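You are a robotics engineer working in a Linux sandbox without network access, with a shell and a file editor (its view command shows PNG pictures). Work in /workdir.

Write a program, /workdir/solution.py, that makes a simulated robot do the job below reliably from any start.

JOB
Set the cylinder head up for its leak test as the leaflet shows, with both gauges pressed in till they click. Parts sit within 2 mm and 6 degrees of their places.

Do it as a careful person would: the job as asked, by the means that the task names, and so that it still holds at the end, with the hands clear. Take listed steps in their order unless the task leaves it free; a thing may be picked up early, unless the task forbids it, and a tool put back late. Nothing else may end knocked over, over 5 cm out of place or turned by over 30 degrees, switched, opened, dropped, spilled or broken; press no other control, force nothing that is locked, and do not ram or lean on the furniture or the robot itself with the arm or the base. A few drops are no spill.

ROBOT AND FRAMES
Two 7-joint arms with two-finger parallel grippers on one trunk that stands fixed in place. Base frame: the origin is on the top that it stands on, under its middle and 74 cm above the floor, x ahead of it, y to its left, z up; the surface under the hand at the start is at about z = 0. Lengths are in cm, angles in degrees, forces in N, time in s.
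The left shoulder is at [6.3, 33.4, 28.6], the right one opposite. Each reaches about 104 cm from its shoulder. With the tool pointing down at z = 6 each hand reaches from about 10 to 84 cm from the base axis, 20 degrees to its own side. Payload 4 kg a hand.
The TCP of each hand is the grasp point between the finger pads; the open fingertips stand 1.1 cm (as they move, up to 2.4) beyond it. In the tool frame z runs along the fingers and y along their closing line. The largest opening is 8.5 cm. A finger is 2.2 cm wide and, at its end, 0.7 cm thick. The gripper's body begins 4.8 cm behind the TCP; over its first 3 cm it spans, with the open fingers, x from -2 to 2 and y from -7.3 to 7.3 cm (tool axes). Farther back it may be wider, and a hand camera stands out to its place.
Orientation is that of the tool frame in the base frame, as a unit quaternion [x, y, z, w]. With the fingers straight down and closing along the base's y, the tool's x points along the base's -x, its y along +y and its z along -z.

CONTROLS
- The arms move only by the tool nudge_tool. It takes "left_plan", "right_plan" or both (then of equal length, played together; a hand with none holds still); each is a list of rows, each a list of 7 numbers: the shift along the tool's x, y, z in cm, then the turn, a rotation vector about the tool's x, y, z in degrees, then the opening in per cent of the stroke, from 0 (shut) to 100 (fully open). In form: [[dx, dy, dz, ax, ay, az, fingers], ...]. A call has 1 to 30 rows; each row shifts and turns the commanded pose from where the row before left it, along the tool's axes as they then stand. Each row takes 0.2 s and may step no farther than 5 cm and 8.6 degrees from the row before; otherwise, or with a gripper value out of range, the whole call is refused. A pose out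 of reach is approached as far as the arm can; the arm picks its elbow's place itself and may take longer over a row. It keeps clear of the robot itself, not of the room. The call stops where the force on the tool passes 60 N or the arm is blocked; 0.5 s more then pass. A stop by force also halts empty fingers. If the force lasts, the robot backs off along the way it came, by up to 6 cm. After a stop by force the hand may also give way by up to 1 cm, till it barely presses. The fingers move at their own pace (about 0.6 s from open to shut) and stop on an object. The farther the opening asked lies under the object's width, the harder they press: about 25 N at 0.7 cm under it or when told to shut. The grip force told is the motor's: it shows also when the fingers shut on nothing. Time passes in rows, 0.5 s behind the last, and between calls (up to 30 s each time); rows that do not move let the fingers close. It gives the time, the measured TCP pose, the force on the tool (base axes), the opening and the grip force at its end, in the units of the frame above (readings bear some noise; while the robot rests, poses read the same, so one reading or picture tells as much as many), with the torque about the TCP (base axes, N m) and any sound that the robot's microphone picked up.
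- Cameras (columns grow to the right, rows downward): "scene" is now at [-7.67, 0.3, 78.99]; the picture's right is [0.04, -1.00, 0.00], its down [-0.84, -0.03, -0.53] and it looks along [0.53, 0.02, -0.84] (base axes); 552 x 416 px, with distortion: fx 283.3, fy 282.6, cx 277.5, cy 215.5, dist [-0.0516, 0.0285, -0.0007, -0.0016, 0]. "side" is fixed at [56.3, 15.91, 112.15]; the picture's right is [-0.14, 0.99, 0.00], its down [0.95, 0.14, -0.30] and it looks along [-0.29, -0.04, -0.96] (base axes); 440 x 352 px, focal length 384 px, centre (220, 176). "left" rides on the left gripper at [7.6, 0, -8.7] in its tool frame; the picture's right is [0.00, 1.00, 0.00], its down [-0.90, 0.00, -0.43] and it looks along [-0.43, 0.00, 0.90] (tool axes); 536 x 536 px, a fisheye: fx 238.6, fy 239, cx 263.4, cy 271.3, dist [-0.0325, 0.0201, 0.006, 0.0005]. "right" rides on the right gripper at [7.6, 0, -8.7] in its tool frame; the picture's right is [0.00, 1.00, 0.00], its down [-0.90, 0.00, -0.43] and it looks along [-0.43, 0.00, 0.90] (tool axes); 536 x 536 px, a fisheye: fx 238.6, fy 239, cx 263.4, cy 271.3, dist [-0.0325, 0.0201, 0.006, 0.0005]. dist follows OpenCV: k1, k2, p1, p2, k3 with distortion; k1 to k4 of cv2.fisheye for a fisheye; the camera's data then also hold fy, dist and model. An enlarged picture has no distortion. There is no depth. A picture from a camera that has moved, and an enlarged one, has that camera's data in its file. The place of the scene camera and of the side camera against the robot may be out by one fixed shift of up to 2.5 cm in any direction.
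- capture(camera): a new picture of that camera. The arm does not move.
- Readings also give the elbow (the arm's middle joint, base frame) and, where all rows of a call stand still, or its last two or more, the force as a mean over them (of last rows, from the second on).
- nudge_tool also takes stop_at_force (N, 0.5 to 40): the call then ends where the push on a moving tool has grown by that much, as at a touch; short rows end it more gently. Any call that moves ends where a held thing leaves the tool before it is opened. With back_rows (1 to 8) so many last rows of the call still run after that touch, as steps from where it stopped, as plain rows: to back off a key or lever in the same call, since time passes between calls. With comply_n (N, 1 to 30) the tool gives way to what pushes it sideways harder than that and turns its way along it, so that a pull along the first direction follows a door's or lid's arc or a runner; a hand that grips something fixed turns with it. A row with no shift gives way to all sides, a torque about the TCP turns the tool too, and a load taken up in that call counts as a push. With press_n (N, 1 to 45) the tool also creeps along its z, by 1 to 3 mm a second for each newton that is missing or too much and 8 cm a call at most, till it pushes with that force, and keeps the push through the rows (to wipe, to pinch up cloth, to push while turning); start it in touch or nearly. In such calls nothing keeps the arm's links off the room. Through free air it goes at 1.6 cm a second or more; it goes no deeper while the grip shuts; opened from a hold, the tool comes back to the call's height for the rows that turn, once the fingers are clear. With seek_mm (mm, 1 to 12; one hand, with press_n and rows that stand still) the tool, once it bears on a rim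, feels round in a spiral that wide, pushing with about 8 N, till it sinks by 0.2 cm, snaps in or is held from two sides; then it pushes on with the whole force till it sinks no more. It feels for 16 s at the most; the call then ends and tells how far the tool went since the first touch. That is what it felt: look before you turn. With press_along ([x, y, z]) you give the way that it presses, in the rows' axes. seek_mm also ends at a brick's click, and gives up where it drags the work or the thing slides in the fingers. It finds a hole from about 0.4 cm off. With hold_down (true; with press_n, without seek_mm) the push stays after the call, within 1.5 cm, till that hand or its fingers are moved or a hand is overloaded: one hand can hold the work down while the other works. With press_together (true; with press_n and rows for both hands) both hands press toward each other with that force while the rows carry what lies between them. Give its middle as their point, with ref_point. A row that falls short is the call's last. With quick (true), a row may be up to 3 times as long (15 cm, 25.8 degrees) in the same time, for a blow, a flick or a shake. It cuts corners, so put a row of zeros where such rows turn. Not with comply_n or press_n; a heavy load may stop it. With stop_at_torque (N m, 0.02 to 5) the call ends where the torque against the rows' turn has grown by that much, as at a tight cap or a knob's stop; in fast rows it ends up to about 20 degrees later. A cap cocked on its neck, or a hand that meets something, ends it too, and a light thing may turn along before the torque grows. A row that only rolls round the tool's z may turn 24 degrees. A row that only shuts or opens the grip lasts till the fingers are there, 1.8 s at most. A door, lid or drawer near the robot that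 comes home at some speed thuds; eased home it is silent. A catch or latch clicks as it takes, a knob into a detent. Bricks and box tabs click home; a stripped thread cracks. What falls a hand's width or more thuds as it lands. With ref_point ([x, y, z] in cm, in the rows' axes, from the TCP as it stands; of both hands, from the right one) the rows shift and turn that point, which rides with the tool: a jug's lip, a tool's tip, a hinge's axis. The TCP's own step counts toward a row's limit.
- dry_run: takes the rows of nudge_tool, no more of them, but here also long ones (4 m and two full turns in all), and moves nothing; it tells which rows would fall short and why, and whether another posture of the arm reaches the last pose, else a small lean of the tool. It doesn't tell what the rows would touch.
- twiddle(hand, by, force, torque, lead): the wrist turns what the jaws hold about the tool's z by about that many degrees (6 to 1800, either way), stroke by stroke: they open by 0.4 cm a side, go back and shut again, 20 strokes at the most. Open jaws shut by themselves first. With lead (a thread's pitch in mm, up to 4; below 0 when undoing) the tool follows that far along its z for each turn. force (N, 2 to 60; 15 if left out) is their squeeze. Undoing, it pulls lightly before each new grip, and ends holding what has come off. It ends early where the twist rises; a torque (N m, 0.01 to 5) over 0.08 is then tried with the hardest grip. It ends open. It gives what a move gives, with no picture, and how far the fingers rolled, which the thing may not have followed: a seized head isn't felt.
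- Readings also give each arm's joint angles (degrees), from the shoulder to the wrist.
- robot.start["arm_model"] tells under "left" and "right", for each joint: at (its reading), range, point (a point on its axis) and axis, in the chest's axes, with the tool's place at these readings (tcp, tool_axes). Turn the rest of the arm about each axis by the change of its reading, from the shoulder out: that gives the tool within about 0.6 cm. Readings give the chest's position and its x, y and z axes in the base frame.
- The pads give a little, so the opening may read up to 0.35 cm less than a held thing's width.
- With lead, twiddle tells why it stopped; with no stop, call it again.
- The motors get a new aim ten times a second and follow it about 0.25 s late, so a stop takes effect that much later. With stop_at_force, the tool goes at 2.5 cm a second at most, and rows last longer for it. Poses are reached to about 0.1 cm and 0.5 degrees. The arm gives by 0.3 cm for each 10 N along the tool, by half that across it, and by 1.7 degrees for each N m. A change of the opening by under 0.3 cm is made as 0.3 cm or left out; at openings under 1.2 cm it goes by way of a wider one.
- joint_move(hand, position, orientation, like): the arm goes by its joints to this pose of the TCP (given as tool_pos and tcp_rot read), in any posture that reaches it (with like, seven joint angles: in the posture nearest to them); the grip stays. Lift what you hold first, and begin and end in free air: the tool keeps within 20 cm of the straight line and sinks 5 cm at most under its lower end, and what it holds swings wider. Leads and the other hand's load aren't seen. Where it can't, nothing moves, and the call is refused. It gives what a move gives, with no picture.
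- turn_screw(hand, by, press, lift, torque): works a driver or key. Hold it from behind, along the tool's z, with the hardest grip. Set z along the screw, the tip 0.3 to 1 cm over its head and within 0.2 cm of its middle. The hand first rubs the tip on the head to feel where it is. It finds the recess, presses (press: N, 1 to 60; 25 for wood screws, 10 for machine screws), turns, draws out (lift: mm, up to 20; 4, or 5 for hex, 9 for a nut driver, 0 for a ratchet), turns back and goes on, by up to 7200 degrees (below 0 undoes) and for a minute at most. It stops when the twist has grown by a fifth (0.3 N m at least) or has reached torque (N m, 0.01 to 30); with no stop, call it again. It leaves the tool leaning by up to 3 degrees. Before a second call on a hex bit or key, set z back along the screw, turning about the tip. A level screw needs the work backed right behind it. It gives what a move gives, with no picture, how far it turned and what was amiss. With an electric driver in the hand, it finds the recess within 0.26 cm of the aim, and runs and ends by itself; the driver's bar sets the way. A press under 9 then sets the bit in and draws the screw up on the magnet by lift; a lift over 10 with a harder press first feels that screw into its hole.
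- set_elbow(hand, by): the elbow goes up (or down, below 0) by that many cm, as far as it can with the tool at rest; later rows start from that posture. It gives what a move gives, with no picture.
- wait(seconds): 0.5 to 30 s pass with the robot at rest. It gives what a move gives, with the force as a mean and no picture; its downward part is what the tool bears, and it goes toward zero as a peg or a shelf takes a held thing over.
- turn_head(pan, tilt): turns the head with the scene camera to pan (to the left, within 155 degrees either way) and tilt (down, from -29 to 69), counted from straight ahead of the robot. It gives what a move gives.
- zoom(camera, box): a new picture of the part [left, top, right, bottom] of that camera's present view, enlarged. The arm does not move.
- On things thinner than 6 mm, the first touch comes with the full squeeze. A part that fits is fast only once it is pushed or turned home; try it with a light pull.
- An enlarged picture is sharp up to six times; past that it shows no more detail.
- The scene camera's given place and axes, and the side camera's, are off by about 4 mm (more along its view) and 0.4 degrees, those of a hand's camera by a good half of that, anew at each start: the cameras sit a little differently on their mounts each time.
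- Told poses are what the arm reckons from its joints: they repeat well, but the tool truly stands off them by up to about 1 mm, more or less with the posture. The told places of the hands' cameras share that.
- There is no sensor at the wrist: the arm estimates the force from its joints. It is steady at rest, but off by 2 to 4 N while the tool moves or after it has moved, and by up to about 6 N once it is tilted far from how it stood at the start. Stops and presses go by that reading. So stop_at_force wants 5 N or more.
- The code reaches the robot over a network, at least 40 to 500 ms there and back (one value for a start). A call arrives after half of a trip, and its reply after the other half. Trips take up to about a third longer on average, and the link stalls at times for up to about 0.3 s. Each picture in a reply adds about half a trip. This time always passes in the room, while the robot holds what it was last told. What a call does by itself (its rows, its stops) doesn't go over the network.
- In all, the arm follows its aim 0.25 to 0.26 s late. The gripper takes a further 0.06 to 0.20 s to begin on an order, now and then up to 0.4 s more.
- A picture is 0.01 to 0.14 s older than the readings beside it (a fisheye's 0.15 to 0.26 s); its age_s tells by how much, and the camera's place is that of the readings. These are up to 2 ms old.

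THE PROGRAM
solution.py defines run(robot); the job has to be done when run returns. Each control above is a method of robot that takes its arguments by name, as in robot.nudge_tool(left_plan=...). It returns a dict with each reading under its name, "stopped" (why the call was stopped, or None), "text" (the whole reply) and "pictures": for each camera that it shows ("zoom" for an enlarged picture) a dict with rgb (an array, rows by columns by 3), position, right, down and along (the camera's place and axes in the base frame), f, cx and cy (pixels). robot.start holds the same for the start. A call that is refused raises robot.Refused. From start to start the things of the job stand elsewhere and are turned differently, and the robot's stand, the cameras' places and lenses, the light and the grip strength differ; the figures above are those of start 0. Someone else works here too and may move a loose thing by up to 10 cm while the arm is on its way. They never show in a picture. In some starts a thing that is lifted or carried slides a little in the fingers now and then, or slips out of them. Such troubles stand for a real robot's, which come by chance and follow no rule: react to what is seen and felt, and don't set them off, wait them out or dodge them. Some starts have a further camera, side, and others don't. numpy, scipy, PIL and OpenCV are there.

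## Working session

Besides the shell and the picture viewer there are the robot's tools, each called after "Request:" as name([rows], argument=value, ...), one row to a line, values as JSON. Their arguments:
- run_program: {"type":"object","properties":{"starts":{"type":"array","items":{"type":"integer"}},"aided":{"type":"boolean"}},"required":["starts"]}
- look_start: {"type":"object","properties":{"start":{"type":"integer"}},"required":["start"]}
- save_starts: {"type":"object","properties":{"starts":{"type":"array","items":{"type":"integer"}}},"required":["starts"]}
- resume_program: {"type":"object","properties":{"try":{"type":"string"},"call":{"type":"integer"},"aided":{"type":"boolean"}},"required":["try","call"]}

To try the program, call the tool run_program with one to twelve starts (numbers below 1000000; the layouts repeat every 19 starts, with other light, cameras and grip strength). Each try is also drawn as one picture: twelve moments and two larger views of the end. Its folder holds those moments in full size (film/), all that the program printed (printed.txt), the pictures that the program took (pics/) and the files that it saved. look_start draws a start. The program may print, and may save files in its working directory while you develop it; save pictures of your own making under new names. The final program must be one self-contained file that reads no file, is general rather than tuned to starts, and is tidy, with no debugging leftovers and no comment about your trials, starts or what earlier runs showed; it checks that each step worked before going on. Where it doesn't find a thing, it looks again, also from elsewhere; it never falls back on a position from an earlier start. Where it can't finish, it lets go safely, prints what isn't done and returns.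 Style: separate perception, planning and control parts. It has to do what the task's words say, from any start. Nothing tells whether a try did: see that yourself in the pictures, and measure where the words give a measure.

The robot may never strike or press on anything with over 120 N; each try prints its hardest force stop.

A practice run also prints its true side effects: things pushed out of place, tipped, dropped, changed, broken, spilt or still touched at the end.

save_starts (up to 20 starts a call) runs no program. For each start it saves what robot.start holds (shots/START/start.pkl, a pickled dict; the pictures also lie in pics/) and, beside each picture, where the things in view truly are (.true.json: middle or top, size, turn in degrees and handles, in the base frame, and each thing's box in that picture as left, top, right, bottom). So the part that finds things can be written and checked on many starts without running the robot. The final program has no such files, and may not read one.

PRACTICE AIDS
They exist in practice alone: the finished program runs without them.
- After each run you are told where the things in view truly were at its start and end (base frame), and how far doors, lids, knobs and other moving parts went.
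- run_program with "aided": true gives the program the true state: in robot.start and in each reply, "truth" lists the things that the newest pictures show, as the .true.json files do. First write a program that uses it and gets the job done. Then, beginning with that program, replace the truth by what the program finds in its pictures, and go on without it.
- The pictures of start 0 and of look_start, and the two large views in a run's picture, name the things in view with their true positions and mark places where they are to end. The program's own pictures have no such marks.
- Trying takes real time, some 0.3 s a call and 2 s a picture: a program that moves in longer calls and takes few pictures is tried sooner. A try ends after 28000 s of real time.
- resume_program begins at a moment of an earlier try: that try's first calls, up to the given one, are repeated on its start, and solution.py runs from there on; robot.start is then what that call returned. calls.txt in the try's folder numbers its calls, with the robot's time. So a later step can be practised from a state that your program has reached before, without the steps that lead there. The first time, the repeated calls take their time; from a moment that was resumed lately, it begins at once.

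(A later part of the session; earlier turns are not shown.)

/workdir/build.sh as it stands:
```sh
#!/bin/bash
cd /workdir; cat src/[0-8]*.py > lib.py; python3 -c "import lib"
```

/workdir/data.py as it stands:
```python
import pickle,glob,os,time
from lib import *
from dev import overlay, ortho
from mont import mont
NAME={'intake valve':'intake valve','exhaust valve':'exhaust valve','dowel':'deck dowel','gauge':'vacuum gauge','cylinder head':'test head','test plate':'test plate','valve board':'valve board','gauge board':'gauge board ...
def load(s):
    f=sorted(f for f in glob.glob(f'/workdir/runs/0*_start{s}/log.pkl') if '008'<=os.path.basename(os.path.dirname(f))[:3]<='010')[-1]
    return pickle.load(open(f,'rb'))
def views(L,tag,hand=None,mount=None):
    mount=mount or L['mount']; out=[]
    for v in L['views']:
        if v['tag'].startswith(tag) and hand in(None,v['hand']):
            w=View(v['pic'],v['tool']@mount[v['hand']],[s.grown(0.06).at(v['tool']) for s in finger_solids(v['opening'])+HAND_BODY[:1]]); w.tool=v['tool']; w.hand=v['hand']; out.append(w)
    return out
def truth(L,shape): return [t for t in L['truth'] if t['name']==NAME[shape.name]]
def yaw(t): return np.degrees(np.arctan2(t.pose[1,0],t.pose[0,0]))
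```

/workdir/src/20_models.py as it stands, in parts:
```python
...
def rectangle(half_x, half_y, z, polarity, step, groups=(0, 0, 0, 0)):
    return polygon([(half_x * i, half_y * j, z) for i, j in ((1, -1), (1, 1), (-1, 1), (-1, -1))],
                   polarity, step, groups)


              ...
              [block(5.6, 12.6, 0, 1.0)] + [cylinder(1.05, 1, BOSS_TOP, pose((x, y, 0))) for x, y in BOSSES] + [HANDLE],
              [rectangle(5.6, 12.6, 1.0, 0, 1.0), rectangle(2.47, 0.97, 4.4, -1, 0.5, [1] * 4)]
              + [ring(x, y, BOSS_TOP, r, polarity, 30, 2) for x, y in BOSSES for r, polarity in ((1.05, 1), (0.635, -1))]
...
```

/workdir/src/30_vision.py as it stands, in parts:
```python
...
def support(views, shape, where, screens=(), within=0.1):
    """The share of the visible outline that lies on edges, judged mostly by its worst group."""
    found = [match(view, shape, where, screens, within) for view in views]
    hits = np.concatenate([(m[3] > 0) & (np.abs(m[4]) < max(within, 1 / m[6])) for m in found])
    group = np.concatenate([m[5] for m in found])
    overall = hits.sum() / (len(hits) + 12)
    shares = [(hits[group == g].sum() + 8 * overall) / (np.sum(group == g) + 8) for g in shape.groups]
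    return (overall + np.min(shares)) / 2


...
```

```bash
cd /workdir && python3 - <<'E'
p='src/30_vision.py'; s=open(p).read()
s=s.replace('''    overall = hits.sum() / (len(hits) + 12)
    shares = [(hits[group == g].sum() + 8 * overall) / (np.sum(group == g) + 8) for g in shape.groups]
''','''    spare = 4 + 6 * len(views)
    overall = hits.sum() / (len(hits) + spare)
    shares = [(hits[group == g].sum() + spare * overall) / (np.sum(group == g) + spare) for g in shape.groups]
''')
open(p,'w').write(s)
p='src/20_models.py'; s=open(p).read()
s=s.replace("rectangle(2.47, 0.97, 4.4, -1, 0.5, [1] * 4)","rectangle(2.47, 0.97, 4.4, 0, 0.5, [1] * 4)")
open(p,'w').write(s)
E
./build.sh; export OMP_NUM_THREADS=1; python3 tmp/t4.py vg $(seq 0 9) > tmp/o1 & python3 tmp/t4.py vg $(seq 10 18) > tmp/o2; wait; grep -h valve tmp/o1 tmp/o2 | sed 's/valve .* intak//'; grep -h gauge tmp/o1 tmp/o2 | sed 's/gauge .* test//; s/false [^t]* t[0-9] gauge/gauge/'
```

```text
0 : 0.88 0.81 0.78 0.75 0.71 0.69 0.67 MISS[([26.7, 40.7, 0.9], 81)] false 0.54@[27, 41, 1]/81 t7 
1 : 0.91(0.24,0) 0.87 0.86 0.83 0.80 0.80 0.79 0.75(0.24,1) false  t7 
2 : 0.85 0.85(0.21,1) 0.84 0.84 0.82 0.78 0.78 0.75 false 0.40@[32, 30, 3]/70 0.37@[23, 45, 4]/71 t8 
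3 : 0.86 0.81 0.80 0.78 0.75 0.71KIND(0.11,4) 0.69 0.64 false 0.53@[39, 21, 3]/58 t9 
4 : 0.87 0.86 0.82 0.80 0.76 0.75 0.75 0.64(0.25,2) false 0.32@[45, 10, 1]/75 t7 
5 : 0.85 0.78 0.78 0.76 0.72 0.64 MISS[([26.2, 38.9, 0.8], 83), ([14.5, 22.3, 0.8], 83)] false 0.55@[15, 23, 1]/77 0.33@[28, 42, 2]/65 t7 
6 : 0.92 0.86 0.84 0.79 0.76 0.75 0.73 MISS[([37.3, 49.3, 0.8], 83)] false  t7 
7 : 0.84 0.82(0.32,2) 0.77 0.76 0.74(0.24,1) 0.73(0.23,1) 0.72(0.24,1) 0.66 false  t7 
8 : 0.84 0.80 0.79 0.76 0.75 0.75 0.74 0.74 false  t8 
9 : 0.87 0.82 0.76 0.76 0.74 0.72 0.71 MISS[([34.0, 40.6, 0.8], 83)] false 0.47@[29, 42, 2]/100 0.41@[32, 21, 2]/77 t8 
10 : 0.89 0.84 0.78 0.75 0.73 0.72 0.62 MISS[([21.9, 35.5, 0.8], 83)] false 0.53@[45, 10, 2]/72 t7 
11 : 0.88 0.86 0.82 0.80 0.79 0.79 0.76 0.74 false 0.47@[40, 21, 3]/62 t7 
12 : 0.84 0.84 0.83 0.76 0.74 0.67 0.56(0.18,3) MISS[([13.6, 31.8, 0.9], 81)] false 0.46@[41, 20, 1]/76 t8 
13 : 0.91 0.89 0.81 0.80 0.80 0.75 0.75 0.66KIND(0.24,1) false 0.59@[45, 18, 2]/68 t7 
14 : 0.87 0.84 0.82 0.79 0.79 0.76 0.68 0.68 false 0.48@[40, 18, 2]/89 0.41@[39, 13, 11]/30 t7 
15 : 0.86 0.85 0.80 0.79 0.79(0.20,0) 0.78 0.77 0.75 false 0.35@[52, 17, 1]/77 t8 
16 : 0.75 0.72(0.21,1) 0.71(0.23,1) 0.66(0.24,2) 0.64 0.63(0.25,0) 0.59 0.59(0.24,1) false  t7 
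17 : 0.83(0.20,2) 0.73(0.22,2) 0.68 0.66 0.66 0.63(0.21,1) 0.61 MISS[([24.2, 47.7, 0.8], 83)] false 0.33@[39, 22, 2]/75 t7 
18 : 0.88 0.75 0.75 0.74 0.68(0.22,1) MISS[([41.4, 39.7, 0.8], 83), ([40.8, 32.8, 3.4], 72), ([27.0, 24.7, 0.8], 83)] false  t7 
0  : 0.88 gauge: 0.94 0.93 false  t6 dowel: 0.90 0.86 false 0.46@[30, -30, 2]/79 0.37@[29, -28, 2]/103 t5 
1  : 0.88 gauge: 0.91 0.91 false  t6 dowel: 0.79(0.24,0) MISS[([28.0, -15.4, 1.7], 0)] false 0.79@[28, -16, 2]/7 0.44@[29, -21, 2]/105 t5 
2  : 0.85 gauge: 0.94 0.94 false  t7 dowel: 0.91 0.89 false 0.37@[25, -20, 2]/102 t6 
3  : 0.85 gauge: 0.92 0.90 false  t6 dowel: 0.85 0.83 false 0.49@[16, -38, 2]/92 0.47@[17, -36, 2]/95 t5 
4  : 0.77 gauge: 0.93 0.93 false  t6 dowel: 0.84 0.83 false 0.44@[43, -34, 1]/88 0.33@[21, -43, 2]/94 t5 
5  : 0.72 gauge: 0.90 0.90(0.20,1) false  t5 dowel: 0.81 0.76(0.05,4) false 0.58@[24, -41, 1]/86 0.51@[49, -28, 1]/93 t5 
6  : 0.86 gauge: 0.95 0.93 false  t5 dowel: 0.86 0.82 false 0.62@[18, -35, 1]/5 0.46@[24, -24, 3]/77 t5 
7  : 0.73 gauge: 0.93 0.92 false  t6 dowel: 0.86(0.06,5) 0.82(0.30,2) false 0.60@[44, -33, 1]/94 0.44@[23, -30, 2]/95 t5 
8  : 0.83 gauge: 0.89 0.82 false  t6 dowel: 0.82 0.81 false 0.45@[23, -32, 2]/97 0.33@[29, -26, 2]/88 t5 
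9  : 0.92 gauge: 0.91 0.90 false  t6 dowel: 0.88(0.09,4) 0.87 false 0.48@[21, -41, 2]/72 0.47@[22, -33, 2]/98 t5 
10  : 0.87 gauge: 0.94 0.92 false  t6 dowel: 0.86 0.81 false  t5 
11  : 0.84 gauge: 0.95 0.91(0.25,1) false  t6 dowel: 0.87 0.83 false 0.58@[15, -43, 1]/79 0.45@[17, -27, 2]/85 t5 
12  : 0.87 gauge: 0.94 0.93 false  t6 dowel: 0.88 0.86 false 0.50@[18, -38, 2]/90 0.47@[20, -31, 2]/89 t5 
13  : 0.84 gauge: 0.94 0.91 false  t5 dowel: 0.86 0.84 false 0.38@[25, -33, 2]/79 0.33@[40, -43, 2]/89 t5 
14  : 0.82 gauge: 0.95 0.93 false  t6 dowel: 0.84(0.10,3) MISS[([47.8, -11.8, 1.3], 0)] false 0.41@[24, -37, 2]/95 0.40@[39, -38, 2]/1 t5 
15  : 0.84 gauge: 0.92 0.79(0.26,2) false  t6 dowel: 0.89 0.75 false 0.54@[45, -27, 1]/4 t5 
16  : 0.81 gauge: 0.92 0.89 false  t6 dowel: 0.86 0.84 false 0.48@[29, -29, 2]/82 0.39@[25, -35, 1]/109 t5 
17  : 0.88 gauge: 0.94 0.93 false  t5 dowel: 0.83 0.83 false  t5 
18  : 0.82 gauge: 0.90(0.22,1) 0.89 false  t6 dowel: 0.70 MISS[([29.6, -15.8, 1.7], 0)] false 0.75@[30, -16, 2]/7 0.41@[29, -26, 2]/94 t5 
```

```bash
cd /workdir; ls; ls src tmp | head -100; wc -l src/*.py; cat build.sh
```

```text
__pycache__
build.sh
data.py
dev.py
kin0.py
lib.py
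mont.py
pics
runs
shots
showlog.py
solution.py
src
start0
summ.py
tmp
src:
00_head.py
10_geometry.py
20_models.py
30_vision.py
40_finding.py
50_arms.py
70_robot.py

tmp:
a.png
arm.py
b.png
core1.py
fithead.py
fitplate.py
fix0.pkl
fix1.pkl
fix10.pkl
fix11.pkl
fix12.pkl
fix13.pkl
fix14.pkl
fix15.pkl
fix16.pkl
fix17.pkl
fix18.pkl
fix2.pkl
fix3.pkl
fix4.pkl
fix5.pkl
fix6.pkl
fix7.pkl
fix8.pkl
fix9.pkl
g.png
g.py
o1
o2
sc.py
sv.py
t1.py
t2.py
t3.py
t4.py
t5.py
v.png
wall.py
   18 src/00_head.py
  191 src/10_geometry.py
  183 src/20_models.py
  239 src/30_vision.py
  150 src/40_finding.py
  207 src/50_arms.py
   94 src/70_robot.py
 1082 total
#!/bin/bash
cd /workdir; cat src/[0-8]*.py > lib.py; python3 -c "import lib"
```

```bash
cd /workdir; cat src/00_head.py src/10_geometry.py src/20_models.py
```

```text
"""Sets the cylinder head up for its leak test.

The leaflet's order is kept: four intake valves, four exhaust valves, two
dowels, the test plate, two gauges.  Each part is found in the hand cameras'
pictures by fitting its outline, gripped, measured again in the hand against
its place, put in with a guarded move and checked in a last picture.

Lengths are in cm, angles in degrees, forces in N.  A pose is a 4 x 4 matrix.
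The file has four parts: geometry and models, perception, planning, control.
"""
import functools
from dataclasses import dataclass, field

import cv2
import numpy as np
from scipy import ndimage
from scipy.spatial.transform import Rotation


# =============================================================================
# Geometry
# =============================================================================

X, Y, Z = np.eye(3)


def dot(a, b):
    return np.einsum("...i,...i->...", a, b)


def norm(v):
    return np.sqrt(dot(v, v))


def largest(v):
    return functools.reduce(np.maximum, np.moveaxis(v, -1, 0))


def unit(v):
    v = np.asarray(v, float)
    return v / (norm(v)[..., None] + 1e-12)


def angle(a, b):
    return np.degrees(np.arccos(np.clip(dot(unit(a), unit(b)), -1, 1)))


def turn(axis, degrees):
    """Rotation matrices about a unit axis, for one angle or many."""
    return Rotation.from_rotvec(np.radians(degrees)[..., None] * np.asarray(axis, float)).as_matrix()


def rotvec(rotation):
    return Rotation.from_matrix(rotation).as_rotvec(degrees=True)


def pose(place=np.zeros(3), rotation=np.eye(3)):
    """One pose, or a stack of them."""
    place, rotation = np.asarray(place, float), np.asarray(rotation, float)
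    matrix = np.zeros(np.broadcast_shapes(place.shape[:-1], rotation.shape[:-2]) + (4, 4))
    matrix[..., :3, :3], matrix[..., :3, 3], matrix[..., 3, 3] = rotation, place, 1
    return matrix


def small_pose(six):
    """The pose for a shift and a rotation vector."""
    return pose(six[..., :3], Rotation.from_rotvec(six[..., 3:], degrees=True).as_matrix())


def inverse(matrix):
    back = np.swapaxes(matrix[..., :3, :3], -1, -2)
    return pose(-(back @ matrix[..., :3, 3:])[..., 0], back)


def carry(matrix, points):
    """Points moved by a pose; a stack of poses gives a stack of point sets."""
    shift = matrix[:3, 3] if matrix.ndim == 2 else matrix[..., None, :3, 3]
    return np.asarray(points, float) @ np.swapaxes(matrix[..., :3, :3], -1, -2).copy() + shift


def shifted(matrix, shift):
    return pose(matrix[..., :3, 3] + shift, matrix[..., :3, :3])


def frame(z, towards_x=(0.8, 0.6, 0.01)):
    """A rotation whose z is given and whose x lies as near to towards_x as it can."""
    z = unit(z)
    y = unit(np.cross(z, towards_x))
    return np.stack([np.cross(y, z), y, z], -1)


def least_turn(start, end):
    """The smallest rotation that takes one direction to another."""
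    return turn(unit(np.cross(start, end)), angle(start, end))


def between(a, b, share):
    turned = Rotation.from_rotvec(share * rotvec(a[:3, :3].T @ b[:3, :3]), degrees=True)
    return pose(a[:3, 3] + share * (b[:3, 3] - a[:3, 3]), a[:3, :3] @ turned.as_matrix())


def gap(a, b):
    """How far two poses are apart, as a length and an angle."""
    return norm(a[:3, 3] - b[:3, 3]), norm(rotvec(a[:3, :3].T @ b[:3, :3]))


def spread(low, high, step):
    return np.linspace(low, high, max(2, int(np.ceil(abs(high - low) / step)) + 1))


def grid(*axes):
    return np.stack(np.meshgrid(*axes, indexing="ij"), -1).reshape(-1, len(axes))


def slab(start, way, low, high):
    """Where a line enters and leaves the space between two bounds."""
    way = np.where(np.abs(way) < 1e-9, 1e-9, way)
    a, b = (low - start) / way, (high - start) / way
    return np.minimum(a, b), np.maximum(a, b)


@dataclass
class Box:
    """A box between two corners that are given in the frame of a pose."""
    low: tuple
    high: tuple
    where: np.ndarray = field(default_factory=pose)

    def at(self, where):
        return type(self)(self.low, self.high, where @ self.where)

    def grown(self, by):
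        return type(self)(np.subtract(self.low, by), np.add(self.high, by), self.where)

    def ball(self):
        """The middle and radius of a sphere around it."""
        return carry(self.where, np.add(self.low, self.high) / 2), norm(np.subtract(self.high, self.low)) / 2

    def excess(self, local):
        return np.maximum(self.low - local, local - self.high)

    def passage(self, start, way):
        enter, leave = slab(start, way, self.low, self.high)
        return largest(enter), -largest(-leave)

    def distance(self, points):
        over = self.excess(carry(inverse(self.where), points))
        return norm(np.maximum(over, 0)) + np.minimum(largest(over), 0)

    def hides(self, points, eye):
        """Whether the line of sight from the eye to each point passes through it."""
        back = inverse(self.where)
        start = carry(back, eye)
        enter, leave = self.passage(start, carry(back, points) - start)
        return (enter < leave) & (enter < 1) & (leave > 0)

    def skin(self, step):
        """Points on its surface."""
        points = grid(*[spread(a, b, step) for a, b in zip(self.low, self.high)])
        outer = (np.isclose(points, self.low) | np.isclose(points, self.high)).any(1)
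        return carry(self.where, points[outer])


class Cylinder(Box):
    """The cylinder along z that fills a box centred on that axis."""

    def excess(self, local):
        z = local[..., 2]
        return np.stack([norm(local[..., :2]) - self.high[0], np.maximum(self.low[2] - z, z - self.high[2])], -1)

    def passage(self, start, way):
        place, run = start[..., :2], way[..., :2]
        square = dot(run, run) + 1e-12
        middle = -dot(place, run) / square
        half = np.sqrt(np.maximum(middle ** 2 - (dot(place, place) - self.high[0] ** 2) / square, 0))
        enter, leave = slab(start[..., 2], way[..., 2], self.low[2], self.high[2])
        return np.maximum(enter, middle - half), np.minimum(leave, middle + half)

    def skin(self, step):
        radius = self.high[0]
        a, z = grid(spread(0, 2 * np.pi, min(step / radius, 1.6))[1:], spread(self.low[2], self.high[2], step)).T
        return carry(self.where, np.stack([radius * np.cos(a), radius * np.sin(a), z], -1))


def cylinder(radius, low, high, where=pose()):
    return Cylinder((-radius, -radius, low), (radius, radius, high), where)


def block(half_x, half_y, low, high, where=pose()):
    return Box((-half_x, -half_y, low), (half_x, half_y, high), where)


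def clearance(points, solids, enough=5.0):
    """Each point's distance from the nearest solid, counted up to `enough`."""
    flat = points.reshape(-1, 3)
    nearest = np.full(len(flat), float(enough))
    for solid in solids:
        middle, radius = solid.ball()
        near = np.flatnonzero(norm(flat - middle) < radius + enough)
        nearest[near] = np.minimum(nearest[near], solid.distance(flat[near]))
    return nearest.reshape(points.shape[:-1])


def hidden(points, eye, solids):
    result = np.zeros(points.shape[:-1], bool)
    for solid in solids:
        result |= solid.hides(points, eye)
    return result


# =============================================================================
# Models: the shapes of the job's things and of the robot's hand
# =============================================================================
# A shape has solids, for collisions and for what it hides, and an outline:
# points on its edges, each with a tangent, a polarity (1: brighter to the left
# of the tangent as seen from above, -1: darker, 0: either) and a group.  A shape
# counts as seen only where each of its groups is.

def ring(x, y, z, radius, polarity, count, group=0):
    a = np.linspace(0, 2 * np.pi, count, endpoint=False)
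    c, s, one = np.cos(a), np.sin(a), np.ones(count)
    return np.stack([x + radius * c, y + radius * s, z * one, -s, c, 0 * one, polarity * one, group * one], 1)


def line(a, b, polarity, count, group=0):
    points = np.linspace(a, b, count + 2)[1:-1]
    return np.hstack([points, np.tile([*unit(np.subtract(b, a)), polarity, group], (count, 1))])


def polygon(corners, polarity, step, groups):
    sides = zip(corners, np.roll(corners, -1, 0), groups)
    return np.vstack([line(a, b, polarity, int(norm(np.subtract(b, a)) / step), group) for a, b, group in sides])


def rectangle(half_x, half_y, z, polarity, step, groups=(0, 0, 0, 0)):
    return polygon([(half_x * i, half_y * j, z) for i, j in ((1, -1), (1, 1), (-1, 1), (-1, -1))],
                   polarity, step, groups)


class Rigid:
    """A shape whose edges are the same from wherever it is seen."""

    def __init__(self, name, solids, edges, covers=(), middle=0.0):
        self.name, self.solids, self.covers, self.middle = name, solids, covers, middle * Z
        self.edges = np.vstack(edges)
        self.groups = np.unique(self.edges[:, 7])

    def outline(self, eyes, every=1):
        """Points, tangents, polarity, group and visibility as seen from each eye (N x 1 x 3)."""
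        edges = self.edges[::every]
        points = np.broadcast_to(edges[:, :3], (len(eyes), len(edges), 3))
        return points, edges[:, 3:6], edges[:, 6], edges[:, 7], ~hidden(points, eyes, self.covers)


class Turned:
    """A shape turned about its z, which rises from the end that goes in first.

    rims: (radius, z, slopes of the two faces that meet there, polarity, count, group);
    a slope is the angle of the face's normal above the level.
    flanks: (radius, z, radius, z, count, group), cones whose sides show against the background.
    """

    def __init__(self, name, sections, rims, flanks):
        self.name, self.sections = name, sections
        self.solids = [cylinder(*section) for section in sections]
        self.radius, _, self.length = sections[-1]
        self.covers = [self.solids[-1].grown(-0.14)]
        self.middle = self.length / 2 * Z
        self.rims = np.array([(r, z, low, high, polarity, group, a) for r, z, low, high, polarity, count, group in rims
                              for a in np.linspace(0, 2 * np.pi, count, endpoint=False)])
        self.flanks = np.array([(r, z, (r0 - r1) / (z1 - z0), group, side) for r0, z0, r1, z1, count, group in flanks
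                                for side in (1, -1) for r, z in np.linspace((r0, z0), (r1, z1), count)])
        self.groups = np.union1d(self.rims[:, 5], self.flanks[:, 3])

    def outline(self, eyes, every=1):
        away, height, bearing = norm(eyes[..., :2]), eyes[..., 2], np.arctan2(eyes[..., 1], eyes[..., 0])

        r, z, low, high, polarity, rim_group, a = self.rims[::every].T
        c, s, one = np.cos(a + bearing), np.sin(a + bearing), np.ones_like(away)
        rim_points, rim_tangents = np.stack([r * c, r * s, z * one], -1), np.stack([-s, c, 0 * c], -1)
        facing = [np.cos(slope) * (away * np.cos(a) - r) + np.sin(slope) * (height - z) > 0
                  for slope in np.radians([low, high])]

        r, z, taper, flank_group, side = self.flanks[::every].T
        cosine = (r - taper * (height - z)) / (away + 1e-9)
        a = bearing + side * np.arccos(np.clip(cosine, -1, 1))
        c, s = np.cos(a), np.sin(a)
        flank_points = np.stack([r * c, r * s, z * one], -1)
        flank_tangents = np.stack([-taper * c, -taper * s, np.ones_like(c)], -1)

        points = np.concatenate([rim_points, flank_points], 1)
        visible = np.concatenate([facing[0] | facing[1], np.abs(cosine) < 0.9], 1)
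        return (points, np.concatenate([rim_tangents, flank_tangents], 1), np.r_[polarity, 0 * r],
                np.r_[rim_group, flank_group], visible & ~hidden(points, eyes, self.covers))


def valve(name, radius):
    return Turned(name, [(0.28, 0, 8.8), (0.7, 7.8, 8.8), (radius, 8.4, 8.8)],
                  rims=[(radius, 8.79, 0, 90, 0, 40, 1), (radius, 8.5, -90, 0, 0, 24, 1),
                        (0.25, 0.02, -90, -5, 0, 12, 2)],
                  flanks=[(0.265, 0.5, 0.265, 3.4, 12, 2), (0.265, 3.7, 0.265, 6.8, 12, 0)])


INTAKE, EXHAUST = valve("intake valve", 1.6), valve("exhaust valve", 1.35)

DOWEL = Turned("dowel", [(0.58, 0, 2.6)],
               rims=[(0.45, 2.6, 45, 90, 0, 20, 0), (0.58, 2.47, 0, 45, 0, 20, 0),
                     (0.45, 0.0, -90, -45, 0, 20, 0), (0.58, 0.13, -45, 0, 0, 20, 0)],
               flanks=[(0.58, 0.3, 0.58, 2.3, 12, 1)])

GAUGE = Turned("gauge", [(0.48, 0, 1.4), (0.85, 1.4, 2.4), (2.1, 2.4, 4.6)],
               rims=[(1.85, 4.61, 85, 90, 1, 40, 0), (2.08, 4.4, 0, 45, 0, 32, 0),
                     (2.08, 2.6, -45, 0, 0, 32, 1), (0.47, 0.1, -45, 0, 0, 8, 1)],
               flanks=[(2.08, 2.8, 2.08, 4.2, 8, 1), (0.47, 0.2, 0.47, 1.2, 5, 1)])

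# The head's frame lies on the table under its middle, x towards the intake side.
DECK, SEAT, GUIDE = 10.6, 10.24, 8.17
SEATS = {shape: [(x, y) for y in (-7.55, -3.45, 3.45, 7.55)] for shape, x in ((INTAKE, 2.05), (EXHAUST, -2.05))}
DOWEL_HOLES = [(4.0, -11.4), (-4.0, 11.4)]
HEAD = Rigid("cylinder head", [block(6.55, 12.6, 0, DECK), block(7.5, 14, 0, 1.6)],
             [rectangle(6.55, 12.6, DECK, 1, 0.8)]
             + [ring(x, y, SEAT, shape.radius + 0.16, -1, 24, 1) for shape in SEATS for x, y in SEATS[shape]]
             + [ring(0, y, DECK, 4.67, -1, 30, 1) for y in (-5.5, 5.5)], middle=DECK)

# The plate's frame lies in its underside, y along its length.
BOSSES, BOSS_TOP = [(0, -6.2), (0, 6.2)], 2.6
HANDLE = block(2.5, 1.0, 1.0, 4.5)
PLATE = Rigid("test plate",
              [block(5.6, 12.6, 0, 1.0)] + [cylinder(1.05, 1, BOSS_TOP, pose((x, y, 0))) for x, y in BOSSES] + [HANDLE],
              [rectangle(5.6, 12.6, 1.0, 0, 1.0), rectangle(2.47, 0.97, 4.4, 0, 0.5, [1] * 4)]
              + [ring(x, y, BOSS_TOP, r, polarity, 30, 2) for x, y in BOSSES for r, polarity in ((1.05, 1), (0.635, -1))]
              + [ring(0, y, 0.08, r, polarity, 30, 3) for y in (-5.5, 5.5) for r, polarity in ((5.12, -1), (4.76, 1))]
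              + [ring(x, y, 1.0, 0.645, 0, 12) for x, y in DOWEL_HOLES],
              covers=[HANDLE.grown(-0.15)], middle=1.0)

VALVE_BOARD = Rigid("valve board", [block(6, 10.5, 0, 3.4)], [rectangle(6, 10.5, 3.4, 0, 0.6, range(4))], middle=3.4)
GAUGE_BOARD = Rigid("gauge board", [block(10.5, 13.5, 0, 1.4)], [rectangle(10.5, 13.5, 1.4, 0, 0.8, range(4))],
                    middle=1.4)
HOLES = {VALVE_BOARD: [(x, y, 0.4) for x in (-3, 3) for y in (-7.8, -2.6, 2.6, 7.8)],
         GAUGE_BOARD: [(-7 * side, y * side, 0.4) for side in (1, -1) for y in (10, 5.5, -1, -8.5)]}

# The leaflet leans back like an easel and faces -x.
LEAFLET = Rigid("leaflet", [block(9.7, 21, 0, 0.5), Box((0, -21, 0), (9, 21, 30.5), pose((-9.6, 0, 0), turn(Y, 29.2)))],
                [polygon([(-9.5, 21, 0.1), (-9.5, -21, 0.1), (5.3, -21, 26.5), (5.3, 21, 26.5)], 0, 1.0, (0, 1, 0, 2))])


@dataclass(eq=False)
class Thing:
    shape: object
    pose: np.ndarray
    score: float = 0.0

    @property
    def middle(self):
        return carry(self.pose, self.shape.middle)

    @property
    def axis(self):
        return self.pose[:3, 2]

    def solids(self):
        return [solid.at(self.pose) for solid in self.shape.solids]


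def solids_of(things):
    return [solid for thing in things for solid in thing.solids()]


# The hand, in the tool's frame.
STROKE, PAD_LENGTH, PAD_HALF = 8.5, 3.75, 1.1


def fingertip(opening):
    """How far the fingertips stand beyond the TCP; they swing on links as they open."""
    return np.sqrt(5.71 ** 2 - (opening / 2 - 0.49) ** 2) - 3.28


def finger_solids(opening):
    inner, tip = opening / 2, fingertip(opening)
    knuckle = np.array([0, inner + 2.7, tip - 4.4])
    link = np.array([0, 5.8 + 0.13 * opening, tip - 8.8 - 0.15 * opening]) - knuckle
    finger = [Box((-PAD_HALF, inner, tip - PAD_LENGTH), (PAD_HALF, inner + 0.7, tip)),
              Box((-0.75, inner + 0.7, tip - PAD_LENGTH), (0.75, inner + 1.35, tip - 0.6)),
              Box((-1.5, inner, tip - 5.5), (1.5, inner + 2.9, tip - PAD_LENGTH + 0.15)),
              block(1.4, 0.8, -0.6, norm(link) + 0.6, pose(knuckle, frame(link, X)))]
    return finger + [solid.at(pose(rotation=turn(Z, 180))) for solid in finger]


HAND_BODY = [block(2.0, 3.2, -7, -4.4), block(2.0, 4.4, -10.3, -6.5), cylinder(3.9, -17, -10.2),
             Box((-6, -1.6, -12.5), (-3.2, 1.6, -8.5)), Box((6, -1.6, -12.1), (10.1, 1.6, -8.4)),
             Box((3.5, -4.8, -17.4), (8.3, 4.8, -14.3))]
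```

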